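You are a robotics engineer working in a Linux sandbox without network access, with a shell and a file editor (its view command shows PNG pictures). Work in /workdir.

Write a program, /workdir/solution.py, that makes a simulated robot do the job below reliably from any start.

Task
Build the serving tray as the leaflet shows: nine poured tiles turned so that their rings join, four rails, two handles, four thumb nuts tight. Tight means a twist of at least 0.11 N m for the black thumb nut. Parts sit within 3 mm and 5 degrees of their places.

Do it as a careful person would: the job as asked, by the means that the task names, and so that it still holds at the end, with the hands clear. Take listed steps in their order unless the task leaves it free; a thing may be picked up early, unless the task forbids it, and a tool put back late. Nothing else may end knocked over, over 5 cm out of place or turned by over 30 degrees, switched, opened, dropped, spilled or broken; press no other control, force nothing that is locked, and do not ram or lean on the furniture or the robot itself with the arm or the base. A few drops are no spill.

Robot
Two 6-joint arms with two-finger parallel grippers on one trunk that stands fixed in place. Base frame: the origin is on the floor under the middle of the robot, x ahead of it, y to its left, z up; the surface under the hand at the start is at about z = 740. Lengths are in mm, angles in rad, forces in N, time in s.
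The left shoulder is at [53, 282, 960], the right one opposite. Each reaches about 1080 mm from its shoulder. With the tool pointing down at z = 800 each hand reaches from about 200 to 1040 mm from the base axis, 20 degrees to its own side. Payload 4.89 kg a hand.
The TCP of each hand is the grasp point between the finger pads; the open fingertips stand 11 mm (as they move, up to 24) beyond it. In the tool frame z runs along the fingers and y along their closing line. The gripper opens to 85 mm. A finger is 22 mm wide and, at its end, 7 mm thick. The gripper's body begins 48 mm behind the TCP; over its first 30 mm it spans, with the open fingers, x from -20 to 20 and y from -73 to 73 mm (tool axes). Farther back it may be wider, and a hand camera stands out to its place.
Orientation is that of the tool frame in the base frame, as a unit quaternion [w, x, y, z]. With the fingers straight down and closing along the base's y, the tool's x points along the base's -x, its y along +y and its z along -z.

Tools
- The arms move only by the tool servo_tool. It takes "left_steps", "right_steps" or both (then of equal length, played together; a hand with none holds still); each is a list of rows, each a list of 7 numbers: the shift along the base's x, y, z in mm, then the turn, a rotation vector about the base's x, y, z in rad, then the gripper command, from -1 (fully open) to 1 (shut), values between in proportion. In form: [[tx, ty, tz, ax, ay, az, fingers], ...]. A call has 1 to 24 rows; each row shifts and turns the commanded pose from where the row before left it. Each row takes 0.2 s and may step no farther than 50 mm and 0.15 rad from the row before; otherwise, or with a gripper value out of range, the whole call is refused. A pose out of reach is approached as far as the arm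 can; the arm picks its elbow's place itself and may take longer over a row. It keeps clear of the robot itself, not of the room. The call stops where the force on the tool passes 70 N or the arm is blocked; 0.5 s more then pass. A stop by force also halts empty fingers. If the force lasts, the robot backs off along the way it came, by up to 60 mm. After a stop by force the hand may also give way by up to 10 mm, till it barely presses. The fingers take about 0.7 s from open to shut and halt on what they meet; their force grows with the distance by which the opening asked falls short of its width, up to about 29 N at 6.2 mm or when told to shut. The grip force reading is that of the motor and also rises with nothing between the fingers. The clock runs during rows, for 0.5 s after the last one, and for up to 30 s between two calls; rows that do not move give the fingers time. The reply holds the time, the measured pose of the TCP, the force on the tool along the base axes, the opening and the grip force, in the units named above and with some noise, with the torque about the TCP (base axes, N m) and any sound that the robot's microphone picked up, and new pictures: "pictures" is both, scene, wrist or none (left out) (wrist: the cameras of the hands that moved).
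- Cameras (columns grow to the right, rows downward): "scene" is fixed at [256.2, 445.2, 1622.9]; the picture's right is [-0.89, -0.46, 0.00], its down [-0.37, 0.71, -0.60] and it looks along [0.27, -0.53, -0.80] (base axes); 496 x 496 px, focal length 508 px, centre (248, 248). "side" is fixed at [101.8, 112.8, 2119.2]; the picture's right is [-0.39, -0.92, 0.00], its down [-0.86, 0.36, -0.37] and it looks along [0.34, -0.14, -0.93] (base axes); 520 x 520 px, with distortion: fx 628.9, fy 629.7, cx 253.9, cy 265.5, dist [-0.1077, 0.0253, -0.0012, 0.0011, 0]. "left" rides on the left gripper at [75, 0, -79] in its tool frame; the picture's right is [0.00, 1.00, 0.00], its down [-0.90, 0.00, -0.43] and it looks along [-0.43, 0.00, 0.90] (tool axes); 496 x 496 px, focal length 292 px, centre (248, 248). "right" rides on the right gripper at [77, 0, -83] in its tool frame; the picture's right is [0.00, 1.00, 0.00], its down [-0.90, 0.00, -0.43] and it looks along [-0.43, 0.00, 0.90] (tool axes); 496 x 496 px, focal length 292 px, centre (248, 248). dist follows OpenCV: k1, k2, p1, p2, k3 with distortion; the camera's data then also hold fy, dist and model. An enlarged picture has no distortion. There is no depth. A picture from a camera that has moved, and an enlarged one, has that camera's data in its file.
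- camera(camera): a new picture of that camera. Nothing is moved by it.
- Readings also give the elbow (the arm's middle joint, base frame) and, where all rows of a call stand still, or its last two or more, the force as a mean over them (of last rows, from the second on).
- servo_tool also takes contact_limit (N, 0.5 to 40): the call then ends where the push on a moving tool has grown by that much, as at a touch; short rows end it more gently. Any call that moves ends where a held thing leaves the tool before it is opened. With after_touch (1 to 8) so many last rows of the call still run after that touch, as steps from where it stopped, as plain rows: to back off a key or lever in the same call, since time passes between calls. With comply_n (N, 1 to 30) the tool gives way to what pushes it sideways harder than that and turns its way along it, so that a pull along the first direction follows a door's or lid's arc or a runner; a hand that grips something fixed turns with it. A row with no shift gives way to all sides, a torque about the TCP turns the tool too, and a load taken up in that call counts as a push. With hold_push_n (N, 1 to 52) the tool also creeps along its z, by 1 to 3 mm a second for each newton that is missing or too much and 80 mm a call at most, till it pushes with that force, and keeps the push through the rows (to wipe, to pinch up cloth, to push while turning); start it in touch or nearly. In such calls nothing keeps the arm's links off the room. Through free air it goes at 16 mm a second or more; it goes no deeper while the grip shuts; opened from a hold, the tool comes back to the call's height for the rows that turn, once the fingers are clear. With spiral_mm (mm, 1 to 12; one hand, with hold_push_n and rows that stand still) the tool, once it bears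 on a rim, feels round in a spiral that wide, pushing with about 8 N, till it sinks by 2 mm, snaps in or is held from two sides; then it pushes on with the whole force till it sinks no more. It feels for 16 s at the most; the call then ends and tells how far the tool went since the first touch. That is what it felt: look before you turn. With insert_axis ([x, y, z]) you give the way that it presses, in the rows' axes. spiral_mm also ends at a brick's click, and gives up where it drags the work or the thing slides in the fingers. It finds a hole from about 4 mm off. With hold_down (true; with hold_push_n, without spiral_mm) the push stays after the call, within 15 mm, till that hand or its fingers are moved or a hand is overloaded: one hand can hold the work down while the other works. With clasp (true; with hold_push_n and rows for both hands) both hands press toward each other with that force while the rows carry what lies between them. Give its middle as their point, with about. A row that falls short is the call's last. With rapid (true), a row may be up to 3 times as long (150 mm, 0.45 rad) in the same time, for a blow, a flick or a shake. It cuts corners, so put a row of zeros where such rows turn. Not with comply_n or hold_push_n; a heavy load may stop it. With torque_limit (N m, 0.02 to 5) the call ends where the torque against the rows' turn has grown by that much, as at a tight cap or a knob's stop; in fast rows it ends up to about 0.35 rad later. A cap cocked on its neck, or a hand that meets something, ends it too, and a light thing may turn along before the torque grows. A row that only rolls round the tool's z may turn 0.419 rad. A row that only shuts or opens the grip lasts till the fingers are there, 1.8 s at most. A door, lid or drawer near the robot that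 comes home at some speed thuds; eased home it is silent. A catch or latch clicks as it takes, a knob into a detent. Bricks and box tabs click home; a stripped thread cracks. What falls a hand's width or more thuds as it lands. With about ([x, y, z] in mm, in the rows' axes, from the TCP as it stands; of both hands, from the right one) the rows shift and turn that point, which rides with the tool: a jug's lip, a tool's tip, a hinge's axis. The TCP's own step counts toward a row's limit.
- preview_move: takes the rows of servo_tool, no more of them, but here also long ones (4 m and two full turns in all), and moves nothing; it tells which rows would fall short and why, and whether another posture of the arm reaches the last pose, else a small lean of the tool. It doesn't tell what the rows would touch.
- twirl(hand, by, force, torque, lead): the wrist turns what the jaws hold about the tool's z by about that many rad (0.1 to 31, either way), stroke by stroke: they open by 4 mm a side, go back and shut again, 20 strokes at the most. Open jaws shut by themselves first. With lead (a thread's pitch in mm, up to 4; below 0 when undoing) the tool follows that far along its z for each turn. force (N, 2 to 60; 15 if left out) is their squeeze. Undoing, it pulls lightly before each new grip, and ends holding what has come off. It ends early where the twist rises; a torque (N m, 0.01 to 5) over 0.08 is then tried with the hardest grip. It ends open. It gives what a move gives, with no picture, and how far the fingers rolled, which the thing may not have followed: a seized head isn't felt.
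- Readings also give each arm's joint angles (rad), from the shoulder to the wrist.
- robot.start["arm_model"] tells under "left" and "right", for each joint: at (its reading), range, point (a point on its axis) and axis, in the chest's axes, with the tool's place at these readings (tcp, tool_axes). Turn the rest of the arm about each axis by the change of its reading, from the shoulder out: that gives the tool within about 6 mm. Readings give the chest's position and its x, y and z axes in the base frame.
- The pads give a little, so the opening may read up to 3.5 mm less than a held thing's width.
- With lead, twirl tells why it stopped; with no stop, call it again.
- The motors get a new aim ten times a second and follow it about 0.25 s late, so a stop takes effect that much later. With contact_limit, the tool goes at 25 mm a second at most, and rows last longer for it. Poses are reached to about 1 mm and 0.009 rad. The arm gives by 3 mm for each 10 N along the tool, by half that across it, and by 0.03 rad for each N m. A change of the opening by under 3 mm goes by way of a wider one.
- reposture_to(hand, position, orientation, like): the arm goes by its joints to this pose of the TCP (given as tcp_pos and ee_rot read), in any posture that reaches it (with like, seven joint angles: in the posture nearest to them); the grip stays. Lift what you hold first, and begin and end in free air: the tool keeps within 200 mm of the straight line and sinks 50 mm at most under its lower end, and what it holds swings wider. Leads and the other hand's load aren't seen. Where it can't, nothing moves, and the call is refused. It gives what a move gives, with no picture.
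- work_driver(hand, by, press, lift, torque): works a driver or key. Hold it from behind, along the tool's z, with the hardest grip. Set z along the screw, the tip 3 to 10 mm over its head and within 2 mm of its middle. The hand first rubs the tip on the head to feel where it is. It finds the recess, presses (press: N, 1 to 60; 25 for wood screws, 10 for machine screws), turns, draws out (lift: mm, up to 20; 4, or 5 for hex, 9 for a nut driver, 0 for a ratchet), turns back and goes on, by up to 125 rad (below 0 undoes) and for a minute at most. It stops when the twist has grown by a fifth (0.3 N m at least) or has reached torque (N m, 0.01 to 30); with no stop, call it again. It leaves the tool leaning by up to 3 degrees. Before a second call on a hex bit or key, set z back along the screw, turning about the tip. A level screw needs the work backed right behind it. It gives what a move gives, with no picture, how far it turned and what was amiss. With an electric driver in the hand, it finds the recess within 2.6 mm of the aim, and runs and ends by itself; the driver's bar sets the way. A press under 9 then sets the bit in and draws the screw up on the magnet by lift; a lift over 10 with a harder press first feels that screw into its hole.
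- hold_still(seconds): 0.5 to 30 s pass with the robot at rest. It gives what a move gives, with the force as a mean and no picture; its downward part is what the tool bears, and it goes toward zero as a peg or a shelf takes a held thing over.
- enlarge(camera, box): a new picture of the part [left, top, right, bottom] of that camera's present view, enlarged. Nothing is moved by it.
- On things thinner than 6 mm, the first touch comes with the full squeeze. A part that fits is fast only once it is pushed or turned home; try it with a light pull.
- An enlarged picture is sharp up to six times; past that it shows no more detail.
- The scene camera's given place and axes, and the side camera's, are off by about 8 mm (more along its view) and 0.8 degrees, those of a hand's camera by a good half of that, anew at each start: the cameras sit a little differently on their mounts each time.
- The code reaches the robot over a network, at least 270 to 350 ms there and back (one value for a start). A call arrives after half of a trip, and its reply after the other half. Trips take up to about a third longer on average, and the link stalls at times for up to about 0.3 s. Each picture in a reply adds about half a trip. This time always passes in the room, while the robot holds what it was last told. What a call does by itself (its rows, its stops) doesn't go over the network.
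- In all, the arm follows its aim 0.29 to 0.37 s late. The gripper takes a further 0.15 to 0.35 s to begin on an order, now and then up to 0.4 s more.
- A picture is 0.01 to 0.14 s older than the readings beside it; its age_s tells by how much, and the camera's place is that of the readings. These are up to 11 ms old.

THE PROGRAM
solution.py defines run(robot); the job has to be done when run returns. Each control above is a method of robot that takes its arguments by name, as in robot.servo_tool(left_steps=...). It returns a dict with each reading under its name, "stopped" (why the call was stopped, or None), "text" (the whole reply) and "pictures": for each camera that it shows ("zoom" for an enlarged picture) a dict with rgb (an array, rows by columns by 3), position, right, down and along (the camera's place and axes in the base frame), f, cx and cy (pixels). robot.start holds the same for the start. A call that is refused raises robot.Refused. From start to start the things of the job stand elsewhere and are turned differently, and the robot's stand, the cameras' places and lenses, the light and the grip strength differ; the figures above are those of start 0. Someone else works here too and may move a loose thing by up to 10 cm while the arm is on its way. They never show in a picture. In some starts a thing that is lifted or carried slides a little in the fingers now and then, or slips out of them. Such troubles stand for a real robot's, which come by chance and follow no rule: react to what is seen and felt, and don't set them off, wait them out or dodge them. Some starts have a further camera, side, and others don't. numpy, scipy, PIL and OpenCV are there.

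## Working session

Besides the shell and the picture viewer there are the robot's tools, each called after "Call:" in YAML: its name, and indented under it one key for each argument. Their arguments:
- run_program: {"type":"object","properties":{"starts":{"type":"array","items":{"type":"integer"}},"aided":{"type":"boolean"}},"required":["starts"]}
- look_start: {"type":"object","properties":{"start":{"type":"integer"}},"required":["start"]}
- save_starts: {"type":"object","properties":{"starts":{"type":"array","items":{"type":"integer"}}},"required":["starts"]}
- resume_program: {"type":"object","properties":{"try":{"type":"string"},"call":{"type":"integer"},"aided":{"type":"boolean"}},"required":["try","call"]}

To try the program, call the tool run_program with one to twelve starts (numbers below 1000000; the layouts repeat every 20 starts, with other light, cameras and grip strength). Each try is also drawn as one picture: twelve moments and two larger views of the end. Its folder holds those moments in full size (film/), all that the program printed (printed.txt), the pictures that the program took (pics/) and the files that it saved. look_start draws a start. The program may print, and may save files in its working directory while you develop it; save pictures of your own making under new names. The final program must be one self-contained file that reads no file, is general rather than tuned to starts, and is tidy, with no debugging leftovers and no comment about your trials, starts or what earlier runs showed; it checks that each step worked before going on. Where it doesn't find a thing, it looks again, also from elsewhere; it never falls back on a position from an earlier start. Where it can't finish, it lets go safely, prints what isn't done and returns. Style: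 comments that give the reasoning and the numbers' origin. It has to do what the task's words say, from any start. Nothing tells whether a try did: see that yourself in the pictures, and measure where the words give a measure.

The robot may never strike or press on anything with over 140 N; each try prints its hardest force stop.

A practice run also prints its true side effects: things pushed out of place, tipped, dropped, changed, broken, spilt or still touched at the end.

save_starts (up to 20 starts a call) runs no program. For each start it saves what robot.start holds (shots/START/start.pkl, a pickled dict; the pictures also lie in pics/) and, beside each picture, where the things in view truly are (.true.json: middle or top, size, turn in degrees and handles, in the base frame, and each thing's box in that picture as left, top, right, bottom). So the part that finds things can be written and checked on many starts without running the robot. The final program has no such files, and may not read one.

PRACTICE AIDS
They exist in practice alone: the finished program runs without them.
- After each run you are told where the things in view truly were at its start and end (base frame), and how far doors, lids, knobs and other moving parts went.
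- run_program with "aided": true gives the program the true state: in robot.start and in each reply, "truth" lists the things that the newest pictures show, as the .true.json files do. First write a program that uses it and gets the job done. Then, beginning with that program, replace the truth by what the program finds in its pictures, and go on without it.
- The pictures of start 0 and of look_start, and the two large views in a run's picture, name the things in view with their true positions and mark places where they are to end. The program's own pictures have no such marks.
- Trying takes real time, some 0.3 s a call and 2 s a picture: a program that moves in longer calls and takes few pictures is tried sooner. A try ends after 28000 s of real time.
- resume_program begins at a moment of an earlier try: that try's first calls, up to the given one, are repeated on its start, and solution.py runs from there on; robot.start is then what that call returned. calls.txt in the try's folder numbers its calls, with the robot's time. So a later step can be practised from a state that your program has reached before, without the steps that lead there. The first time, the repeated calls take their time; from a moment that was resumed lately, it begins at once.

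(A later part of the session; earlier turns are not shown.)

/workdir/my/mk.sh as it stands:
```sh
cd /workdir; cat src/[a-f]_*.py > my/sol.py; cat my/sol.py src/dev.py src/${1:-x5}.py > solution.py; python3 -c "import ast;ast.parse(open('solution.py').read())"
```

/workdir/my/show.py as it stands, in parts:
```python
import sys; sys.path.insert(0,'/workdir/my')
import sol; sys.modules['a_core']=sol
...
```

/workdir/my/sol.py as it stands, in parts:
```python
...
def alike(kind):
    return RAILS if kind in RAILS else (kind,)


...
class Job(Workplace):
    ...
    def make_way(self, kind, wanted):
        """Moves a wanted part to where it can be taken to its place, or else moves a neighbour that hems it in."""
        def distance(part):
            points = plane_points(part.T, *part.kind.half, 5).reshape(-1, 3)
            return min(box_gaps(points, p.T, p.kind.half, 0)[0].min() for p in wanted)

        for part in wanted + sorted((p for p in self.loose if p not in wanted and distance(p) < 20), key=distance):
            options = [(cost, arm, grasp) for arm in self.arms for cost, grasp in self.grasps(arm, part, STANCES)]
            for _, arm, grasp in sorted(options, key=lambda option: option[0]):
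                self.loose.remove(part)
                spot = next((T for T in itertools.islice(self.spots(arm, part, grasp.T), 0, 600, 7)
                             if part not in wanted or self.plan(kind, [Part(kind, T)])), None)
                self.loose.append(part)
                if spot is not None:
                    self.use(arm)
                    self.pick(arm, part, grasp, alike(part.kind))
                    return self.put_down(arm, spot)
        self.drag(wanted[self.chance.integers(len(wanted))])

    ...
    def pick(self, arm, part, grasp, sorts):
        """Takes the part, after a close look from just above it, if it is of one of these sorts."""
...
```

```bash
cd /workdir && sed -n 1600,1900p my/sol.py; cat src/dev.py src/x5.py src/x10.py src/x11.py
```

```text
        arm.held = pose(arm.held[:3, 3], axes=DOWN)
        self.put_down(arm, spot)
        self.loose.remove(part)
        for before, after, lean in ((6.2, 12, 1.15), (12, 10, 0.8)):
            arm.go(raised(arm.aim, 16), spot @ tool(before + 16, back), step=10)
            self.close_on(arm, spot @ tool(before, back), NUT)
            if abs(arm.width - NUT.width) > 3:
                break
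            arm.go(raised(arm.aim, 16), spot @ tool(after + 12, lean), step=10)
            arm.move(spot @ tool(after - 2, lean), step=2, contact_limit=3)
            self.let_go(arm)
        else:
            arm.go(raised(arm.aim, 30), spot @ tool(60, 0))
        raise Lost(Part(NUT, spot), "the thumb nut lay upside down and had to be turned")

    def slide(self, arm, tool, way):
        """Sets the shut fingertips down on a part, and moves it that way under a light push."""
        self.use(arm)
        arm.set_opening(0)
        self.travel(arm, tool @ pose(-STANDOFF * UP))
        if not arm.move(tool @ pose(6 * UP), step=2, contact_limit=3):
            arm.move(pose(way) @ arm.aim, step=np.clip(np.linalg.norm(way) / 20, 1, 6), hold_push_n=4)
        arm.go(raised(arm.aim, 20))

    def drag(self, part):
        """Slides a part that the fingers cannot get round to where they can."""
        kind, boxes = part.kind, self.obstacles(part)
        outline = plane_points(part.T, *kind.half, 8).reshape(-1, 3)

        def gap(points):
            return min(box_gaps(points, *box)[0].min() for box in boxes)

        ways = []
        for way in np.concatenate([length * CIRCLE[::2] for length in (30, 70, 120, 180, 250)]):
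            swept = np.concatenate([outline + t * way for t in np.linspace(0, 1, 12)])
            if (self.table.is_free(outline + way, 10) and self.table.beside_clutter(swept).min() > min(
                    3, self.table.beside_clutter(outline).min() - 1)
                    and self.table.gap_to_tall(swept) > min(5, self.table.gap_to_tall(outline) - 1)):
                pushes_others = gap(swept) < min(3, gap(outline) - 0.5)
                ways.append((np.linalg.norm(way) / 30 + 10 * pushes_others + max(15 - gap(outline + way), 0)
                             + self.luck(), way))
        top = pose(part.grip_line()[:3, 3] + UP * (4.5 if kind is HANDLE else kind.height / 2))
        for _, way in sorted(ways, key=lambda option: option[0]):
            for stance, arm, angle in itertools.product(STANCES, self.arms, np.arange(-11, 12) / 4):
                tool = top @ tool_over(0, angle, 0, *stance)
                path = [pose(t * way) @ tool for t in (0, 0.3, 0.6, 1)]
                if all(arm.reaches(T) and self.room(T, 0, part) > 0.5 for T in path):
                    self.loose.remove(part)
                    self.slide(arm, tool, way)
                    raise Lost(Part(kind, pose(way) @ part.T), f"the {kind.name} had to be dragged clear")
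        raise Trouble(f"the {kind.name} cannot be got at")

    # ---- fitting the parts

    def line_up(self, arm, slot, height):
        """Brings the load to that height above its place. Returns the tool's pose for the place itself."""
        kind = arm.load.kind
        self.carry(arm, raised(self.base @ slot @ inverse(arm.held), height + 12))
        self.check_hold(arm)
        goal = self.base @ slot @ inverse(arm.held)
        keys = corners(arm.held, *((STUD, 0) if kind.long else (20, 20) if kind.cell else (0, 0)))
        arm.go(raised(goal, height), rest=2)
        arm.settle(raised(goal, height), keys, 0.65 if kind.long else 0.5)
        return goal

    def lay_tile(self, arm, slot):
        """Lowers the tile till it, or the fingertips, bear on something, and lets it go."""
        floor = max(self.under_fingers(slot @ inverse(arm.held)) - arm.held[2, 3] + tip_length(50), 0)
        goal = self.line_up(arm, slot, max(floor, RIB) + 2)
        arm.move(raised(goal, floor - 2), step=2, contact_limit=3)
        if arm.stopped and "left the tool" in arm.stopped:
            raise Trouble("the tile slipped out")
        self.let_go(arm)

    def work_down(self, arm, goal, height, first):
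        """Wiggles the load under a light push, toward `first` to begin with, till it is down to that height."""
        second = np.cross(UP, first)
        for size in (1.0, 1.5, 2.0):
            if arm.T[2, 3] < goal[2, 3] + height:
                break
            here = at_height(goal, arm.aim[2, 3])
            path = [pose(size * shift) @ here for shift in (first, second, -first, -second, 0 * first)]
            if arm.load.kind.long and size > 1:
                # One end alone may rest on something, so each is swung out in turn.
                path[1:1] = [path[0] @ pose(yaw=sign * size / STUD) for sign in (1, -1)]
            arm.move(*path, step=size / 2.5, hold_push_n=5)
        return arm.T[2, 3] < goal[2, 3] + height

    def slip_on(self, arm, slot):
        """Lowers a rail or handle over its two studs and all the way down, so that it cannot jam halfway."""
        kind = arm.load.kind
        entry = STUD_TIP - slot[2, 3] - 9 * (kind is HIGH_RAIL)
        for _ in range(3):
            goal = self.line_up(arm, slot, entry + 1.5)
            arm.move(raised(goal, entry - 4), step=2, contact_limit=6)
            if arm.T[2, 3] < goal[2, 3] + entry - 2.5:
                break
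            arm.go(raised(goal, entry + 8), step=5)
        else:
            raise Trouble(f"the {kind.name} does not go over its studs")
        # The holes have 0.5 mm of play. Kept outward, a rail misses the ribs and leaves room for the next.
        outward = self.base[:3, :2] @ slot[:2, 3] / STUD
        goal = pose(0.6 * outward * (kind in RAILS)) @ goal
        arm.move(raised(goal, entry - 6), raised(goal, -1.5), step=3, contact_limit=4)
        self.check_grip(arm)
        self.work_down(arm, goal, 1.5, outward)
        self.let_go(arm)

    def screw_on(self, arm, slot):
        """Lowers the nut over its stud's plain tip onto the thread, which begins 6 mm above its seat."""
        entry = STUD_TIP - slot[2, 3]
        goal = self.line_up(arm, slot, entry + 1.5)
        arm.move(raised(goal, entry - 5.5), step=1, contact_limit=3)
        self.check_grip(arm)
        if not self.work_down(arm, goal, entry - 3, self.base[:3, 0]):
            raise Trouble("the thumb nut does not go over its stud")
        self.let_go(arm)
        self.tighten(arm, slot)

    def tighten(self, arm, slot):
        """Turns the nut on this stud till it is tight: six turns at 1 mm a turn, two at a time."""
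        seat = (self.base @ slot)[:3, 3] + UP * (NUT.tips[0] + tip_length(NUT.width))
        # The hand lags behind the nut as it turns, so it is set to the nut's height anew each time.
        for height in (6, 4, 2, 0.3, 0, 0):
            arm.move(pose(seat + height * UP, yaw_of(arm.aim), DOWN), step=3, contact_limit=4)
            arm.read(self.robot.twirl(hand=arm.name, by=4 * np.pi, force=15, torque=TWIST, lead=1.0))
            arm.aim = arm.T
            arm.set_opening(max(arm.width, NUT.width + 10))
            if "torque asked for" in str(arm.stopped):
                return
        raise Lost(Part(NUT, self.base @ slot), "the thumb nut does not get tight")

    def misfit(self, kind, slot, T):
        """How far (mm) the part's corners are from their places, sideways and in height."""
        half = kind.half * (kind is not NUT)
        off = corners(inverse(self.base @ slot) @ T, *half) - corners(np.eye(4), *half)
        return np.linalg.norm(off[:, :2], axis=1).max(), np.abs(off[:, 2]).max()

    def sits(self, views, kind, slot):
        """Whether the views show the part in that place, and a tile turned the right way."""
        T, good = fit_rim(views, self.base @ slot, kind.rim(), spread(kind, 1, 1, 1, 0.5, 1, 0.01 + (kind is not NUT)))
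        return (good > 0.6 and max(self.misfit(kind, slot, T)) < 2
                and (not kind.cell or is_turned_so(views[-1], kind, T)))

    def inspect(self, step, slot, part=None):
        """Checks that the part is in its place, and counts the step as done. A tile that is nearly so is rubbed in."""
        kind, tray = step[0], Tray([*self.tray.done, step])
        if part is None:
            arm = self.active
            arm.go(raised(arm.aim, 15))
            views = [arm.look(corners(self.base @ slot, *(kind.half + 8), kind.height)), self.look_at_base(tray)]
        if part is not None or not self.sits(views, kind, slot):
            part = part or Part(kind, self.base @ slot)
            for tries_left in (2, 1, 0):
                if not self.examine(part):
                    raise Lost(part, f"the {kind.name} is not in its place")
                aside, high = self.misfit(kind, slot, part.T)
                if max(aside, high) < 2.2 and part.kind is kind:
                    break
                if not (kind.cell and aside < 12 and tries_left):
                    part.sure = True
                    self.loose.append(part)
                    raise Trouble(f"the {kind.name} does not sit in its place")
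                way = (self.base @ slot - part.T)[:3, 3] * [1, 1, 0]
                top = pose(apply(part.T, UP * kind.height)) @ tool_over(0, 0, 0)
                self.slide(self.active, top, way * (1 + 2 / max(np.linalg.norm(way), 0.1)))
                self.look_at_base(tray)
                part.T = self.base @ slot
        self.tray, self.setbacks = tray, 0
        self.todo = [other for other in self.todo if other is not step]

    def finish_in_place(self, part):
        """If the part has dropped into or onto a place of its own, finishes that step. Returns whether it has."""
        kind = part.kind
        for step, slot in self.places(kind) if kind is self.todo[0][0] else []:
            aside, high = self.misfit(kind, slot, part.T)
            if kind is NUT and aside < 4 and high < 12 and not part.upturned:
                grasp = Grasp(NUT, 0, NUT.tips[0], 6)
                ways = [(cost + (arm is not self.active), arm, spun) for arm in self.arms
                        for cost, other, spun in self.ways_in(arm, NUT, grasp) if other is step]
                if not ways:
                    raise Trouble("neither arm gets to the thumb nut on its stud")
                _, arm, slot = min(ways, key=lambda way: way[0])
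                self.use(arm)
                self.look_at_studs(arm, slot, [0])
                self.loose.remove(part)
                arm.set_opening(grasp.opening)
                self.travel(arm, raised(self.base @ slot @ grasp.T, 22))
                self.tighten(arm, slot)
                self.inspect(step, slot)
                return True
            if kind is not NUT and max(aside, high) < (12 if kind.cell else 3) and not part.sure:
                self.loose.remove(part)
                self.inspect(step, slot, part)
                return True
        return False

    # ---- the whole

    def fit_next(self):
        """Does the next step, or else something that brings it nearer."""
        kind = self.todo[0][0]
        if self.lacks(kind):
            self.search(kind, self.base[:3, 3])
        # The sort of a rail is sure only after a close look.
        parts = [p for p in self.loose if p.kind is kind or (p.kind in alike(kind) and not p.sure)]
        stray = next((p for p in self.loose if self.is_stray(p)), None)
        if stray:
            if self.finish_in_place(stray):
                return
            if stray.kind.long or (stray.kind is NUT and tilt_of(stray.T) > 0.8):
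                return self.set_right(stray)
            kind, parts = stray.kind, [stray]
        elif not parts:
            # One rail too many is of the other sort, so it has landed upside down: the one that was found last.
            return self.set_right([p for p in self.loose if p.kind in alike(kind)][-1])
        plan = self.plan(kind, parts) if kind is self.todo[0][0] else None
        if plan is None:
            self.setbacks += 1
            return self.make_way(kind, parts)
        arm, part, grasp, step, slot = plan
        if arm is not self.active or not self.tray.done:
            self.use(arm)
            self.look_at_base(self.tray)
            self.use(arm)
        if not kind.cell:
            self.look_at_studs(arm, slot, [0] if kind is NUT else [-STUD, STUD])
        self.pick(arm, part, grasp, [kind])
        if part.upturned:
            return self.turn_over(arm)
        (self.lay_tile if kind.cell else self.screw_on if kind is NUT else self.slip_on)(arm, slot)
        self.inspect(step, slot)

    def free_hand(self, arm):
        """Gets the hand empty and clear. Returns the part that has slipped out of it, if any."""
        slipped = None
        if arm.load:
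            slipped = Part(arm.load.kind, arm.T @ arm.held)
            arm.move(raised(arm.aim, 15), step=4, contact_limit=10)
            if not arm.is_empty():
                slipped = self.put_down(arm)
            arm.load = None
        elif arm.fingers > 0.9 and not arm.is_empty():
            self.let_go(arm)
        self.back_out(arm)
        arm.go(at_height(arm.aim, max(arm.aim[2, 3], self.level)), within=20)
        arm.set_opening(85)
        return slipped

    def recover(self, trouble):
        """Gets back to a known state: the hand empty and clear, and the base and all parts located."""
        lost = self.free_hand(self.active) or (trouble.part if isinstance(trouble, Lost) else None)
        self.look_at_base(self.tray)
        if lost and self.lacks(lost.kind):
            self.search(lost.kind, lost.T[:3, 3])

    def build(self):
        """Works through the steps, and gets over setbacks as long as that leads on."""
        trouble = None
        while self.todo:
            try:
                if not self.prepared:
                    self.prepare()
                elif trouble:
                    self.recover(trouble)
                trouble = None
                self.fit_next()
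            except Exception as new:  # A refused call, or a fit that breaks down, is a setback like any other.
                print(f"Setback: {new}.")
                trouble, self.setbacks = new, self.setbacks + 1
            if self.setbacks > (15 if self.prepared else 3):
                return

    def leave(self):
        """Gets both hands empty and clear of the work."""
        for arm in self.arms:
            for way_out in (self.free_hand, self.set_down_here, self.park):
                try:
                    way_out(arm)
                except Exception as trouble:
                    print(f"On leaving: {trouble}.")

    def set_down_here(self, arm):
        """The last resort for a load with no free place: it is lowered till it bears on something, and let go."""
        if arm.load:
            arm.move(at_height(arm.aim, self.table.z + 25), step=5, contact_limit=3)
            self.let_go(arm)
            arm.go(at_height(arm.aim, self.level), within=20)


def run(robot):
    job = Job(robot)
    job.build()
    job.leave()
    if job.todo:
        print("Not done: " + ", ".join(kind.name for kind, _ in job.todo) + ".")
    else:
        print("The tray is built: every part was seen in its place, and all four thumb nuts are tight.")

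import pickle, time, traceback, sys
np.set_printoptions(precision=2, suppress=True, linewidth=200)
class Recorder:
    def __init__(s, robot):
        s._r=robot; s.start=robot.start; s.Refused=robot.Refused; s.log=[('start',{},robot.start)]; s.t=0
    def __getattr__(s, name):
        f=getattr(s._r,name)
        def call(**kw):
            r=f(**kw); s.log.append((name,kw,r)); s.t=r.get('time_s',s.t)
            for p in r.get('pictures',{}).values(): p['index']=len(s.log)-1
            if name=='twirl': h=kw['hand']; say('    twirl',kw['by'],'->',r[h+'_tcp_pos'],r[h+'_grip_width'],r[h+'_moment'],r['text'].split('chest axes')[1].split('\n',1)[1].replace('\n','; '))
            return r
        return call
    def save(s):
        out=[]
        for n,kw,r in s.log:
            r=dict(r); r['pictures']={k:dict(v,rgb=cv2.imencode('.jpg',v['rgb'],[cv2.IMWRITE_JPEG_QUALITY,97,cv2.IMWRITE_JPEG_SAMPLING_FACTOR,cv2.IMWRITE_JPEG_SAMPLING_FACTOR_444])[1]) for k,v in r.get('pictures',{}).items()}
            out.append((n,kw,r))
        pickle.dump((out,NOTES),open('log.pkl','wb'))
NOTES=[]; REC=[None]; JOB=[None]
import builtins
LINES=[]
def say(*w): LINES.append(' '.join(map(str,[f'[{len(REC[0].log)-1} {REC[0].t:.0f}s]',*w])))
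def print(*w):
    e=sys.exc_info()[1]
    if e is not None and not isinstance(e,Trouble): say(traceback.format_exc()); BRIEF.append('EXC')
    say('**',*w); BRIEF.append(f'[{len(REC[0].log)-1}] '+('DROP' if 'left the tool' in str(w) else ' '.join(map(str,w)).replace('Setback: ','').replace('the ','').replace('is not where it was','moved')[:60]))
BRIEF=[]; NB=7
def d6(A,B):
    d=inverse(A)@B; return f'{d[:3,3].round(1)} {np.degrees(rotvec(d[:3,:3])).round(1)}'
def wrapit(owner,name,after=None,before=None):
    f=owner[name] if isinstance(owner,dict) else getattr(owner,name)
    def g(*a,**k):
        caller=sys._getframe(1)
        while caller.f_code.co_name.startswith(('<','best_face')): caller=caller.f_back
        c=caller.f_code.co_name
        b=before(c,*a,**k) if before else None
        r=f(*a,**k)
        if after: after(c,b,r,*a,**k)
        return r
    if isinstance(owner,dict): owner[name]=g
    else: setattr(owner,name,g)
def _vi(c,b,r,s,picture,mount=np.zeros(6),tt=0.0): s.index=picture.get('index',0); s.mount=np.array(mount); s.tt=tt
wrapit(View,'__init__',_vi)
def _fr(c,b,r,views,T,rim,spread,reach=3.0,pivot=None):
    kind=next((k.name for k in KINDS if k.rim() is rim),'stud' if rim is STUD_RIM else 'under' if rim is NUT_UNDERSIDE else 'tray')
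    NOTES.append(dict(tag=c,kind=kind,views=[(v.index,v.mount) for v in views],T0=T,T=r[0],good=r[1],spread=spread,reach=reach,pivot=pivot))
    say('    rim',c,kind,d6(T,r[0]) if pivot is None else d6(pivot,r[0]@inverse(T)@pivot),f'g{r[1]:.2f}',f'like {likeness(views[0],KIND_[kind],r[0],0. if KIND_[kind].cell else 6.)[0]:.2f}' if kind in KIND_ and c!='check_hold' else '')
KIND_={k.name:k for k in KINDS}
wrapit(globals(),'fit_rim',_fr)
def _cl(c,b,r,views,kind,T,*a,**k):
    if c!='find_parts': say('    climb',c,kind.name,d6(T,r[1]),f'{r[0]:.2f}')
wrapit(globals(),'climb',_cl)
def _rb(c,b,r,views,base,*a,**k):
    say('    ribs',c,len(views),d6(base,r[0]),'n',r[2],(r[1]*[1,1,1,1e3,1e3,1e3]).round(2) if 'mount' in k else '')
wrapit(globals(),'fit_ribs',_rb)
def _mv(c,b,r,arm,*goals,**k):
    if ('contact_limit' in k or not r or 'hold_push_n' in k) and goals: say('    move',c,'free' if r else 'STOP '+arm.stopped[12:75],'off',(arm.T-goals[-1])[:3,3].round(1),'F',arm.force,'M',arm.moment,'w',arm.width)
wrapit(Arm,'move',_mv)
wrapit(Arm,'settle',lambda c,b,r,*a,**k: say('    settled',round(r,2),'calls',len(REC[0].log)-b),lambda c,*a,**k: len(REC[0].log))
wrapit(Job,'pick',lambda c,b,r,s,arm,*a: say('    picked w',arm.width,arm.held[:3,3]),lambda c,s,arm,part,g,*a: say('PICK',part.kind.name,arm.name,part.T[:3,3].round(),'yaw',round(np.degrees(yaw_of(part.T@g.T))),'tilt',round(np.degrees(tilt_of(part.T))),'lean',round(np.arcsin(g.T[2,0]),2),'tips',g.tips,'open',g.opening,'room',round(s.room(part.T@g.T,g.opening,part),1)))
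wrapit(Job,'line_up',None,lambda c,s,arm,slot,h: say('  line_up',slot[:3,3].round(),'yaw',round(np.degrees(yaw_of(s.base@slot@inverse(arm.held)))),'h',round(h,1)))
wrapit(Job,'work_down',lambda c,b,r,s,arm,goal,*a: say('    down',r,round(arm.T[2,3]-goal[2,3],1),'calls',len(REC[0].log)-b),lambda c,*a,**k: len(REC[0].log))
wrapit(Job,'misfit',lambda c,b,r,*a: c!='finish_in_place' and say('    misfit',np.round(r,1)))
def _ev(c,b,r,view,kind,known): view.known=[(p.kind.name,p.T) for p in known]
wrapit(globals(),'evidence',_ev)
def _fb(c,b,r,views,signs,kind,T):
    NOTES.append(dict(tag='body',kind=kind.name,views=[(v.index,v.mount) for v in views],tts=[v.tt for v in views],known=views[0].known,T0=T,T=r))
    say('    body',kind.name,r[:3,3].round(1),'roll',round(np.degrees(roll_of(r))),'pitch',round(np.degrees(r[2,0])),[shares(v,s,kind,r).round(2).tolist() for v,s in zip(views,signs)])
wrapit(globals(),'fit_body',_fb)
wrapit(globals(),'find_patches',lambda c,b,r,*a: say('    patches',[(p.T[:2,3].round().tolist(),round(float(p.score),2)) for p in r[:5]]))
wrapit(globals(),'shares',lambda c,b,r,v,s,k,T: c in('pick','suspects') and say('    shares',c,k.name,r.round(2)))
for n_ in ('search','examine','make_way','put_down','recover','find_base','slide','drag','set_right','tighten','turn_over'):
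    wrapit(Job,n_,(lambda c,b,r,s,*a: say('  examined',r,a[0].kind.name,a[0].T[:3,3].round(1),'tilt',round(np.degrees(tilt_of(a[0].T))),'roll',round(np.degrees(roll_of(a[0].T))),'on table',s.is_on_table(a[0]))) if n_=='examine' else None,lambda c,s,*a,n_=n_: say(' ',n_.upper()))
def _ts(c,b,r,s,found):
    NOTES.append(dict(tag='prepared',index=len(REC[0].log)-1,base=s.base,mounts=[a.mount for a in s.arms],loose=[(p.kind.name,p.T,p.score) for p in s.loose],table=dict(vars(s.table),points=None)))
    say('STOCK base',s.base[:3,3],round(np.degrees(yaw_of(s.base)),1),'foot',s.table.foot,{k.name:[round(float(p.score),2) for p in s.loose if p.kind is k] for k in KINDS})
wrapit(Job,'take_stock',_ts)
def _bo(c,b,r,s,arm):
    if len(REC[0].log)>b[0]: say('    backed out',c,(arm.T-b[1])[:3,3].round(),'F',arm.force)
wrapit(Job,'back_out',_bo,lambda c,s,arm:(len(REC[0].log),arm.T))
plain_run=run
wrapit(Job,'__init__',lambda c,b,r,s,*a: JOB.__setitem__(0,s))
def run(robot):
    rec=REC[0]=Recorder(robot)
    try: experiment(rec)
    except BaseException as e: say(traceback.format_exc()); BRIEF.append("EXC "+repr(e)[:90])
    finally:
        rec.save(); open('dev.txt','w').write('\n'.join(LINES)+'\n')
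        builtins.print('left to do:',len(JOB[0].todo) if JOB[0] else '?','|',' '.join(BRIEF[:NB]+BRIEF[NB:][-1:]))
class Abort(BaseException): pass
def _guard(c,s,*a):
    if REC[0].t>LIMIT: raise Abort()
wrapit(Job,'recover',None,_guard)
LIMIT=3000
experiment=plain_run
# dev: drop parts on purpose to exercise the recovery
def experiment(robot):
    job=JOB[0]=Job(robot)
    job.prepare()
    rng=np.random.default_rng(int(abs(robot.start['left_tcp_pos'][1])*10+abs(robot.start['right_tcp_pos'][0])*1000))
    dropped=set()
    plain=Job.line_up
    def line_up(s,arm,slot,height):
        key=len(s.todo)
        if key not in dropped and key in KEYS:
            dropped.add(key)
            goal=raised(s.base@slot@inverse(arm.held),height+12)
            f=rng.choice([rng.uniform(0.1,0.6),rng.uniform(0.6,1.0),rng.uniform(0.85,1.0)])
            mid=between(at_height(arm.aim,goal[2,3]+5),goal,f)
            roll=rng.choice([0,0,0.5,-0.5])
            s.carry(arm,raised(mid,10*abs(roll)))
            if roll: arm.go(nudged(arm.aim,[0,0,0,roll,0,0]))
            say('INJECT drop',arm.load.kind.name,'f',round(f,2),'roll',roll,'bottom',round((arm.T@arm.held)[2,3]-s.table.z)); BRIEF.append(f'<{arm.load.kind.name}>')
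            arm.grip(arm.width+10); arm.go(pose(arm.aim[:3,3]+UP*30,yaw_of(arm.aim),DOWN)); arm.grip(0)
            raise Trouble('injected')
        return plain(s,arm,slot,height)
    Job.line_up=line_up
    job.build()
    job.leave()
    say('DONE')
NB=0
KEYS=(16,12,11,10,9,8,7,6,5,4,3)
# dev: nuts on edge, upturned on a stud, cornered
def experiment(robot):
    job=Job(robot); job.prepare(); job.todo=job.todo[9:]
    plain=Job.turn_over; close=Job.close_on; state=dict(cut=False,n=0)
    def close_on(s,arm,tool,kind,*a):
        if state['cut'] and sys._getframe(1).f_code.co_name=='turn_over':
            state['n']+=1
            if state['n']%2==0: raise Lost(Part(NUT,pose(apply(tool,[0,0,24])-12*UP)),'left on edge')
        return close(s,arm,tool,kind,*a)
    Job.close_on=close_on
    nuts=sorted([p for p in job.loose if p.kind is NUT],key=lambda p:p.T[0,3])
    for i,nut in enumerate(nuts[:3]):
        state['cut']=i>0
        try:
            plan=job.plan(NUT,[nut])
            if plan is None: continue
            arm,part,grasp,_,_=plan
            job.use(arm); job.pick(arm,part,grasp,[NUT]); job.turn_over(arm)
        except Trouble as t:
            print('prep',t)
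            try: job.recover(t)
            except Trouble as t: print('prep2',t)
    state['cut']=False; n=[0]
    def turn_over(s,arm):
        n[0]+=1
        if n[0]!=1: return plain(s,arm)
        L=sys._getframe(1).f_locals
        say('UPTURNED ON STUD'); BRIEF.append('<upturned>')
        NUT.rim=lambda: NUT_UNDERSIDE
        s.tighten=lambda arm,slot: 0
        try: s.screw_on(arm,L['slot'])
        finally: del NUT.rim, s.tighten
        raise Lost(Part(NUT,s.base@L['slot']),'injected')
    Job.turn_over=turn_over
    job.build(); job.leave()
NB=30
```

```bash
cd /workdir && python3 - <<'E'
import sys; sys.path.insert(0,'/workdir/my'); from ed import *
sub("""                    self.pick(arm, part, grasp, alike(part.kind))
""","""                    self.pick(arm, part, grasp, alike(part.kind))
                    part.tried = []
""")
E
sh my/mk.sh x5; grep -n "part.tried = \[\]" my/sol.py
```

```text
1416:                    part.tried = []
```

Call:
run_program:
  starts: [113,108,119,107,102,104,101,111,114,116,117,118]

```text
start 113: the program ran to its end; ended at 1902 s after 535 calls; force stops 0; side effects: none; picture: runs/027_start113/film.png
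truly, at the start (base frame, mm): 
truly, at the end (base frame, mm): studded base middle [602.0, 32.0, 762.0], turned -91.0 degrees; gold tile middle [602.0, 32.0, 757.0], turned -1.0 degrees; teal tile middle [655.0, 31.0, 757.0], turned -91.0 degrees; teal tile middle [549.0, 33.0, 757.0], turned 89.0 degrees; teal tile middle [604.0, 85.0, 757.0], turned -1.0 degrees; teal tile middle [601.0, -21.0, 757.0], turned 179.0 degrees; blue tile middle [654.0, -22.0, 757.0], turned -91.0 degrees; blue tile middle [656.0, 84.0, 757.0], turned -1.0 degrees; blue tile middle [547.0, -20.0, 757.0], turned 179.0 degrees; blue tile middle [550.0, 86.0, 757.0], turned 89.0 degrees; walnut rail middle [693.0, 29.0, 761.0], turned -91.0 degrees; walnut rail middle [511.0, 34.0, 761.0], turned -91.0 degrees; walnut rail middle [600.0, -59.0, 761.0], turned 179.0 degrees; walnut rail middle [604.0, 124.0, 761.0], turned 178.0 degrees; gold handle middle [604.0, 123.0, 788.0], turned -1.0 degrees; gold handle middle [599.0, -59.0, 788.0], turned -1.0 degrees
left to do: 0 | [83] edge tile moved. [159] DROP [177] DROP [305] on a close look lower rail is other sort. [535] The tray is built: every part was seen in its place, and all

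start 108: the program ran to its end; ended at 1691 s after 471 calls; force stops 0; side effects: none; picture: runs/027_start108/film.png
truly, at the start (base frame, mm): 
truly, at the end (base frame, mm): studded base middle [605.0, -67.0, 762.0], turned -93.0 degrees; gold tile middle [606.0, -68.0, 757.0], turned -3.0 degrees; teal tile middle [552.0, -65.0, 757.0], turned 87.0 degrees; teal tile middle [608.0, -15.0, 757.0], turned -2.0 degrees; teal tile middle [603.0, -120.0, 757.0], turned 177.0 degrees; teal tile middle [658.0, -70.0, 757.0], turned -92.0 degrees; blue tile middle [661.0, -17.0, 757.0], turned -2.0 degrees; blue tile middle [656.0, -123.0, 757.0], turned -92.0 degrees; blue tile middle [550.0, -118.0, 757.0], turned 177.0 degrees; blue tile middle [555.0, -12.0, 757.0], turned 87.0 degrees; walnut rail middle [514.0, -63.0, 761.0], turned -93.0 degrees; walnut rail middle [697.0, -71.0, 761.0], turned -93.0 degrees; walnut rail middle [609.0, 24.0, 761.0], turned 178.0 degrees; walnut rail middle [601.0, -159.0, 761.0], turned 177.0 degrees; gold handle middle [610.0, 23.0, 788.0], turned 177.0 degrees; gold handle middle [602.0, -159.0, 788.0], turned -3.0 degrees
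left to do: 0 | [471] The tray is built: every part was seen in its place, and all

start 119: the program ran to its end; ended at 1639 s after 451 calls; force stops 0; side effects: none; picture: runs/027_start119/film.png
truly, at the start (base frame, mm): 
truly, at the end (base frame, mm): studded base middle [645.0, 138.0, 762.0], turned -88.0 degrees; gold tile middle [646.0, 138.0, 757.0], turned 92.0 degrees; teal tile middle [593.0, 136.0, 757.0], turned 92.0 degrees; teal tile middle [644.0, 191.0, 757.0], turned 2.0 degrees; teal tile middle [698.0, 139.0, 757.0], turned -88.0 degrees; teal tile middle [647.0, 85.0, 757.0], turned -178.0 degrees; blue tile middle [700.0, 86.0, 757.0], turned -88.0 degrees; blue tile middle [697.0, 192.0, 757.0], turned 2.0 degrees; blue tile middle [591.0, 189.0, 757.0], turned 92.0 degrees; blue tile middle [594.0, 84.0, 757.0], turned -178.0 degrees; walnut rail middle [737.0, 140.0, 761.0], turned 92.0 degrees; walnut rail middle [554.0, 136.0, 761.0], turned 92.0 degrees; walnut rail middle [642.0, 230.0, 761.0], turned -178.0 degrees; walnut rail middle [648.0, 47.0, 761.0], turned -179.0 degrees; gold handle middle [642.0, 230.0, 788.0], turned -178.0 degrees; gold handle middle [648.0, 47.0, 788.0], turned 2.0 degrees
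left to do: 0 | [451] The tray is built: every part was seen in its place, and all

start 107: the program ran to its end; ended at 2170 s after 615 calls; force stops 0; side effects: none; picture: runs/027_start107/film.png
truly, at the start (base frame, mm): 
truly, at the end (base frame, mm): 
left to do: 18 | [110] no edge tile is to be found. [141] no edge tile is to be found. [178] no edge tile is to be found. [215] no edge tile is to be found. [252] no edge tile is to be found. [283] no edge tile is to be found. [314] no edge tile is to be found. [615] Not done: edge tile, edge tile, edge tile, edge tile, corner

start 102: the program ran to its end; ended at 249 s after 96 calls; force stops 0; side effects: none; picture: runs/027_start102/film.png
truly, at the start (base frame, mm): 
truly, at the end (base frame, mm): 
left to do: 19 | [23] base is not to be found. [46] base is not to be found. [69] base is not to be found. [92] base is not to be found. [96] Not done: middle tile, edge tile, edge tile, edge tile, edge

start 104: the program ran to its end; ended at 1140 s after 362 calls; force stops 0; side effects: none; picture: runs/027_start104/film.png
truly, at the start (base frame, mm): 
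truly, at the end (base frame, mm): 
left to do: 19 | [73] no middle tile is to be found. [91] no middle tile is to be found. [110] no middle tile is to be found. [130] no middle tile is to be found. [149] no middle tile is to be found. [168] no middle tile is to be found. [187] no middle tile is to be found. [362] Not done: middle tile, edge tile, edge tile, edge tile, edge

start 101: the program ran to its end; ended at 1818 s after 523 calls; force stops 0; side effects: none; picture: runs/027_start101/film.png
truly, at the start (base frame, mm): 
truly, at the end (base frame, mm): studded base middle [600.0, 71.0, 762.0], turned -87.0 degrees; gold tile middle [600.0, 71.0, 757.0], turned 3.0 degrees; teal tile middle [597.0, 123.0, 757.0], turned 3.0 degrees; teal tile middle [547.0, 68.0, 757.0], turned 93.0 degrees; teal tile middle [603.0, 18.0, 757.0], turned -177.0 degrees; teal tile middle [652.0, 73.0, 757.0], turned -87.0 degrees; blue tile middle [650.0, 126.0, 757.0], turned 3.0 degrees; blue tile middle [544.0, 121.0, 757.0], turned 93.0 degrees; blue tile middle [656.0, 21.0, 757.0], turned -87.0 degrees; blue tile middle [550.0, 15.0, 757.0], turned -177.0 degrees; walnut rail middle [691.0, 75.0, 761.0], turned 93.0 degrees; walnut rail middle [508.0, 66.0, 761.0], turned 93.0 degrees; walnut rail middle [595.0, 162.0, 761.0], turned -177.0 degrees; walnut rail middle [604.0, -21.0, 761.0], turned -177.0 degrees; gold handle middle [595.0, 162.0, 788.0], turned 3.0 degrees; gold handle middle [605.0, -20.0, 788.0], turned -177.0 degrees
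left to do: 0 | [85] edge tile moved. [523] The tray is built: every part was seen in its place, and all

start 111: the program ran to its end; ended at 1749 s after 496 calls; force stops 0; side effects: none; picture: runs/027_start111/film.png
truly, at the start (base frame, mm): 
truly, at the end (base frame, mm): studded base middle [654.0, -73.0, 762.0], turned -88.0 degrees; gold tile middle [654.0, -73.0, 757.0], turned -178.0 degrees; teal tile middle [707.0, -71.0, 757.0], turned -88.0 degrees; teal tile middle [652.0, -21.0, 757.0], turned 2.0 degrees; teal tile middle [601.0, -75.0, 757.0], turned 92.0 degrees; teal tile middle [657.0, -126.0, 757.0], turned -178.0 degrees; blue tile middle [604.0, -129.0, 757.0], turned -178.0 degrees; blue tile middle [705.0, -19.0, 757.0], turned 2.0 degrees; blue tile middle [709.0, -124.0, 757.0], turned -88.0 degrees; blue tile middle [599.0, -23.0, 757.0], turned 92.0 degrees; walnut rail middle [563.0, -77.0, 761.0], turned 92.0 degrees; walnut rail middle [746.0, -69.0, 761.0], turned 92.0 degrees; walnut rail middle [651.0, 18.0, 761.0], turned -178.0 degrees; walnut rail middle [658.0, -165.0, 761.0], turned -178.0 degrees; gold handle middle [651.0, 18.0, 788.0], turned 2.0 degrees; gold handle middle [658.0, -165.0, 788.0], turned 2.0 degrees
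left to do: 0 | [211] corner tile had to be dragged clear. [496] The tray is built: every part was seen in its place, and all

start 114: the program ran to its end; ended at 236 s after 91 calls; force stops 0; side effects: none; picture: runs/027_start114/film.png
truly, at the start (base frame, mm): 
truly, at the end (base frame, mm): 
left to do: 19 | [72] no middle tile is to be found. [73] base cannot be measured. [74] base cannot be measured. [75] base cannot be measured. [76] base cannot be measured. [77] base cannot be measured. [78] base cannot be measured. [91] Not done: middle tile, edge tile, edge tile, edge tile, edge

start 116: the program ran to its end; ended at 479 s after 151 calls; force stops 0; side effects: none; picture: runs/027_start116/film.png
truly, at the start (base frame, mm): 
truly, at the end (base frame, mm): 
left to do: 15 | [126] edge tile cannot be got at. [129] edge tile cannot be got at. [132] edge tile cannot be got at. [135] edge tile cannot be got at. [138] edge tile cannot be got at. [141] edge tile cannot be got at. [144] edge tile cannot be got at. [151] Not done: edge tile, corner tile, corner tile, corner tile,

start 117: the program ran to its end; ended at 2339 s after 713 calls; force stops 0; side effects: none; picture: runs/027_start117/film.png
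truly, at the start (base frame, mm): 
truly, at the end (base frame, mm): 
left to do: 15 | [117] no edge tile is to be found. [148] no edge tile is to be found. [220] edge tile moved. [250] no edge tile is to be found. [286] no edge tile is to be found. [323] no edge tile is to be found. [360] no edge tile is to be found. [713] Not done: edge tile, corner tile, corner tile, corner tile,

start 118: the program ran to its end; ended at 1727 s after 490 calls; force stops 0; side effects: none; picture: runs/027_start118/film.png
truly, at the start (base frame, mm): 
truly, at the end (base frame, mm): studded base middle [619.0, 35.0, 762.0], turned -88.0 degrees; gold tile middle [620.0, 35.0, 757.0], turned -178.0 degrees; teal tile middle [672.0, 37.0, 757.0], turned -88.0 degrees; teal tile middle [617.0, 88.0, 757.0], turned 2.0 degrees; teal tile middle [566.0, 33.0, 757.0], turned 92.0 degrees; teal tile middle [621.0, -18.0, 757.0], turned -178.0 degrees; blue tile middle [674.0, -16.0, 757.0], turned -88.0 degrees; blue tile middle [568.0, -20.0, 757.0], turned -178.0 degrees; blue tile middle [564.0, 86.0, 757.0], turned 92.0 degrees; blue tile middle [670.0, 90.0, 757.0], turned 2.0 degrees; walnut rail middle [528.0, 32.0, 761.0], turned 92.0 degrees; walnut rail middle [711.0, 39.0, 761.0], turned 92.0 degrees; walnut rail middle [616.0, 127.0, 761.0], turned -178.0 degrees; walnut rail middle [622.0, -56.0, 761.0], turned -178.0 degrees; gold handle middle [616.0, 127.0, 788.0], turned -178.0 degrees; gold handle middle [622.0, -56.0, 788.0], turned 2.0 degrees
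left to do: 0 | [490] The tray is built: every part was seen in its place, and all
```

```bash
cd /workdir; for s in 102 104 114; do echo "=== $s"; head -40 runs/027_start$s/dev.txt | cut -c1-260; done
```

```text
=== 102
[1 4s]   FIND_BASE
[23 60s] ** Setback: the base is not to be found.
[24 64s]   FIND_BASE
[46 119s] ** Setback: the base is not to be found.
[47 123s]   FIND_BASE
[69 178s] ** Setback: the base is not to be found.
[70 182s]   FIND_BASE
[92 235s] ** Setback: the base is not to be found.
[96 249s] ** Not done: middle tile, edge tile, edge tile, edge tile, edge tile, corner tile, corner tile, corner tile, corner tile, lower rail, lower rail, upper rail, upper rail, handle, handle, thumb nut, thumb nut, thumb nut, thumb nut.
=== 104
[1 4s]   FIND_BASE
[5 13s]     ribs calibrate 1 [ 1.6 -0.1 -8.8] [0.  0.  0.1] n 47 
[15 33s]     ribs calibrate 6 [-3.8 -6.3  8.9] [ 0.   0.  -0.2] n 32 [-6.02 -0.16 -8.83 -4.02 -3.72  1.55]
[21 46s]     ribs calibrate 9 [-0.1 -0.1  0.1] [ 0.  0. -0.] n 29 [-5.97 -0.56 -9.08 -5.42 -4.11  1.52]
[36 97s]     ribs calibrate 1 [-7.6 -0.7  3.7] [0.  0.  0.1] n 46 
[47 124s]     ribs calibrate 6 [ 7.8  0.6 -4.3] [ 0.   0.  -0.2] n 45 [ 1.19  4.22  6.78 -2.81 -1.34  3.24]
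[53 137s]     ribs calibrate 9 [-0.  -0.   0.1] [ 0.  0. -0.] n 29 [ 1.18  3.84  6.61 -4.4  -1.36  3.27]
[57 150s] STOCK base [662.     0.16 751.69] 4.0 foot 459.0 {'middle tile': [], 'edge tile': [], 'corner tile': [], 'lower rail': [0.89, 0.88], 'upper rail': [0.84, 0.81], 'handle': [], 'thumb nut': [0.92]}
[57 150s]   SEARCH
[59 158s]     shares suspects middle tile [0. 0. 0.]
[61 165s]     shares suspects middle tile [0. 0. 0.]
[63 171s]     shares suspects middle tile [0. 0. 0.]
[66 182s]     shares suspects middle tile [0. 0. 0.]
[68 188s]     shares suspects middle tile [0. 0. 0.]
[71 199s]     shares suspects middle tile [0. 0. 0.]
[73 206s]     shares suspects middle tile [0.61 0.   0.55]
[73 206s] ** Setback: no middle tile is to be found.
[73 206s]   RECOVER
[76 215s]     climb look_at_base base [1. 0. 0.] [0. 0. 0.] 0.78
[76 215s]     ribs look_at_base 1 [-0.9 -0.2  0. ] [0. 0. 0.] n 36 
[76 215s]   SEARCH
[78 219s]     shares suspects middle tile [0. 0. 0.]
[80 226s]     shares suspects middle tile [0. 0. 0.]
[82 231s]     shares suspects middle tile [0. 0. 0.]
[84 237s]     shares suspects middle tile [0. 0. 0.]
[86 244s]     shares suspects middle tile [0.61 0.   0.55]
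[89 255s]     shares suspects middle tile [0. 0. 0.]
[91 262s]     shares suspects middle tile [0. 0. 0.]
[91 262s] ** Setback: no middle tile is to be found.
[91 262s]   RECOVER
[95 275s]     climb look_at_base base [1. 0. 0.] [0. 0. 0.] 0.79
[95 275s]     ribs look_at_base 1 [-0.8  0.   0. ] [ 0.  0. -0.] n 36 
[95 275s]   SEARCH
[97 279s]     shares suspects middle tile [0. 0. 0.]
[99 285s]     shares suspects middle tile [0. 0. 0.]
[101 292s]     shares suspects middle tile [0. 0. 0.]
[103 298s]     shares suspects middle tile [0. 0. 0.]
[105 305s]     shares suspects middle tile [0.59 0.   0.54]
[108 316s]     shares suspects middle tile [0. 0. 0.]
[110 322s]     shares suspects middle tile [0. 0. 0.]
=== 114
[1 4s]   FIND_BASE
[7 17s]     ribs calibrate 1 [ 2.7  0.4 -5. ] [0.  0.  0.1] n 46 
[17 37s]     ribs calibrate 6 [-5.5 -2.8  5.6] [ 0.   0.  -0.8] n 43 [-2.79 -2.45 -7.24 -4.5  -3.26 12.91]
[23 50s]     ribs calibrate 9 [-0.  0. -0.] [0. 0. 0.] n 31 [-2.76 -2.16 -7.15 -3.3  -3.36 12.88]
[36 96s]     ribs calibrate 1 [ 1.4 -6.5 -2.7] [ 0.   0.  -0.2] n 47 
[47 122s]     ribs calibrate 6 [-1.5  6.5  2.4] [0.  0.  0.2] n 42 [ 4.48 -1.   -1.53 -2.98  9.51 -0.8 ]
[53 134s]     ribs calibrate 9 [-0.   0.1  0.1] [0. 0. 0.] n 30 [ 4.63 -1.   -1.65 -3.04  9.16 -0.89]
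[57 147s] STOCK base [673.02 -12.03 752.19] -1.6 foot 456.0 {'middle tile': [], 'edge tile': [], 'corner tile': [0.91], 'lower rail': [0.88], 'upper rail': [0.75, 0.74], 'handle': [], 'thumb nut': []}
[57 147s]   SEARCH
[59 156s]     shares suspects middle tile [0. 0. 0.]
[61 162s]     shares suspects middle tile [0. 0. 0.]
[63 168s]     shares suspects middle tile [0. 0. 0.]
[65 174s]     shares suspects middle tile [0. 0. 0.]
[67 180s]     shares suspects middle tile [0.61 0.05 0.48]
[70 192s]     shares suspects middle tile [0. 0. 0.]
[72 198s]     shares suspects middle tile [0. 0. 0.]
[72 198s] ** Setback: no middle tile is to be found.
[72 198s]   RECOVER
[73 203s] ** Setback: the base cannot be measured.
[73 203s]   RECOVER
[74 205s] ** Setback: the base cannot be measured.
[74 205s]   RECOVER
[75 206s] ** Setback: the base cannot be measured.
[75 206s]   RECOVER
[76 208s] ** Setback: the base cannot be measured.
[76 208s]   RECOVER
[77 210s] ** Setback: the base cannot be measured.
[77 210s]   RECOVER
[78 212s] ** Setback: the base cannot be measured.
[78 212s]   RECOVER
[79 213s] ** Setback: the base cannot be measured.
[79 213s]   RECOVER
[80 215s] ** Setback: the base cannot be measured.
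[80 215s]   RECOVER
[81 217s] ** Setback: the base cannot be measured.
[81 217s]   RECOVER
[82 219s] ** Setback: the base cannot be measured.
[82 219s]   RECOVER
[83 220s] ** Setback: the base cannot be measured.
[83 220s]   RECOVER
```

View /workdir/runs/027_start102/film.png

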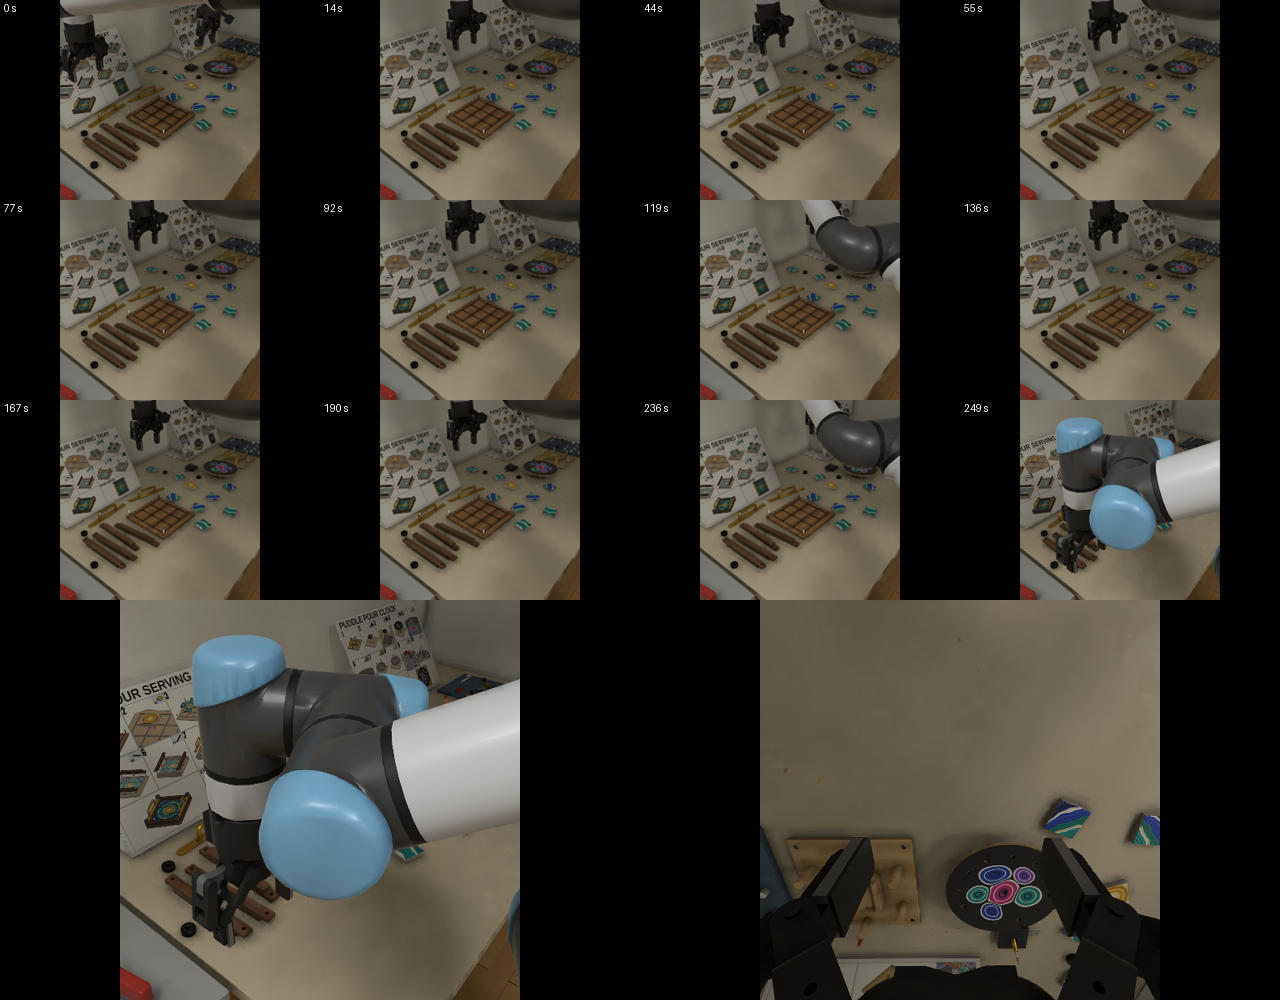

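```bash
cd /workdir && cat my/show.py my/offline.py; python3 my/show.py 4 400 027_start102:2-22
```

```text
import sys; sys.path.insert(0,'/workdir/my')
import sol; sys.modules['a_core']=sol
from sol import *
from lg import *
np.set_printoptions(legacy='1.25')
KIND={k.name:k for k in KINDS}
def runname(r): return r if '_' in str(r) else sorted(glob.glob(f'/workdir/runs/*_start{r}'))[-1].split('/')[-1]
def draw(im,view,pts,c):
    for u,v in view.project(pts): 
        if abs(u)<5000 and abs(v)<5000: cv2.circle(im,(int(u*8-4),int(v*8-4)),8,c,-1,cv2.LINE_AA,3)
def rim_of(name): return KIND[name].rim() if name in KIND else NUT_UNDERSIDE if name=='under' else STUD_RIM if name=='stud' else Tray(STEPS[:9]).rim()
def tile(run,i,size=400,gain=1.3,cache={}):
    run=runname(run)
    if run not in cache: cache[run]=loadlog(run)
    log,notes=cache[run]
    while not log[i][2].get('pictures'): i-=1
    im=bgr(pic(log,i)['rgb']*gain)
    ns=[n for n in notes if isinstance(n,dict) and any(v[0]==i for v in n.get('views',[]))]
    for n,c in zip(ns[-2:],[(0,255,0),(0,0,255)]):
        v=View(pic(log,i),[m for j,m in n['views'] if j==i][0]); draw(im,v,apply(n['T'],rim_of(n['kind'])[0]),c)
    im=cv2.resize(im,(size,size),interpolation=cv2.INTER_AREA)
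    cv2.putText(im,f'{run[9:]}:{i} '+(f"{ns[-1]['tag']} {ns[-1]['kind']}" if ns else ''),(4,14),0,.45,(0,255,255),1); return im
if __name__=='__main__':
    # show.py cols size run:i,i,i run:a-b
    ims=[]; size=int(sys.argv[2])
    for a in sys.argv[3:]:
        r,l=a.split(':')
        for x in l.split(','):
            if '-' in x:
                log,_=loadlog(runname(r)); lo,hi=map(int,x.split('-')); ims+=[tile(r,i,size) for i in range(lo,min(hi+1,len(log))) if log[i][2].get('pictures')]
            else: ims.append(tile(r,int(x),size))
    grid(ims,'/workdir/my/o.png',int(sys.argv[1]))
from show import *
class FakeRobot:
    def __init__(s,start): s.start=start
def job_from(run):
    log,notes=loadlog(runname(run))
    start=dict(log[0][2]); start['pictures']={k:dict(v,rgb=cv2.imdecode(v['rgb'],1)) for k,v in start['pictures'].items()}
    n=[n for n in notes if isinstance(n,dict) and n['tag']=='prepared'][0]
    job=Job(FakeRobot(start)); job.base=n['base']
    for a,m in zip(job.arms,n['mounts']): a.mount=m
    job.table=Table(n["table"]["z"]); vars(job.table).update({k:v for k,v in n['table'].items() if k!='points'})
    job.loose=[Part(KIND[k],T,s) for k,T,s in n['loose']]
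    return job
def draw_map(job,scale=1.0):
    t=job.table; im=np.zeros(t.seen.shape+(3,),np.uint8); im[t.seen]=90; im[t.bare]=170; im[t.clutter<=0]=(0,0,200)
    im[int((t.foot-t.x[0])/3),t.boards]=(255,0,0)
    im=cv2.resize(im,None,fx=3*scale,fy=3*scale,interpolation=cv2.INTER_NEAREST)
    def poly(T,half,c): 
        p=corners(T,*half)[[0,1,3,2]]; cv2.polylines(im,[np.int32(np.c_[(p[:,1]-t.y[0]),(p[:,0]-t.x[0])]*scale)],True,c,1)
    poly(job.base,(101,101),(0,255,255))
    for p in job.loose: poly(p.T,p.kind.half,(0,120,0) if p.kind.cell else (0,0,0))
    return im[::-1,::-1].copy()
def sweeps(run):
    """(view, is_first_of_arm) of the first survey, by the logged whole pictures taken high up"""
    log,notes=loadlog(runname(run)); out=[]; mounts={}
    txt=open(f'/workdir/runs/{runname(run)}/dev.txt').read().split('\n')
    import re
    ms=[np.array(list(map(float,l.split('[')[-1].strip(' ]').split())))/[1,1,1,1e3,1e3,1e3] for l in txt if 'ribs calibrate 9' in l][-2:]
    idx=[int(l[1:].split()[0]) for l in txt if 'ribs calibrate 9' in l][-2:]
    for h,m,i0 in zip(('left','right'),ms,idx):
        i=i0+1; first=True
        while i<len(log):
            n,kw,r=log[i]; i+=1
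            if n=='servo_tool':
                if h+'_steps' not in kw: break
                last=r; continue
            if n!='camera': break
            v=View(pic(log,i-1),m)
            if v.eye[2]<1090: break
            w,x,y,z=last[h+'_ee_rot']; T=pose(last[h+'_tcp_pos'],axes=Rotation.from_quat([x,y,z,w]).as_matrix())
            v.hide_beyond(corners(T,12,42.5,11)); v.index=i-1; out.append((v,first)); first=False
    return out
def job_new(run):
    """the job after prepare, with the table mapped anew from the logged sweeps"""
    log,notes=loadlog(runname(run)); j=job_from(run); old=j.table
    j.table=Table(old.z); tt=0
    for v,first in sweeps(run):
        if first:
            front = plane_points(pose([-150, 0, -BOARD]) @ j.base, 100, 200, 4)
            tt=np.nanmedian(v.sample(front, v.tones), axis=(0, 1))
        v.tones=v.tones-tt; j.table.add(v)
    j.table.find_foot(); j.table.claim(Part(j.tray,j.base),*j.loose); j.prepared=True
    return j
def latest():
    import os; best={}
    for r in sorted(glob.glob('/workdir/runs/0*_start*')):
        if os.path.exists(r+'/dev.txt') and 'STOCK' in open(r+'/dev.txt').read(): best[int(r.split('start')[1])%20]=r.split('/')[-1]
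    return dict(sorted(best.items()))
```

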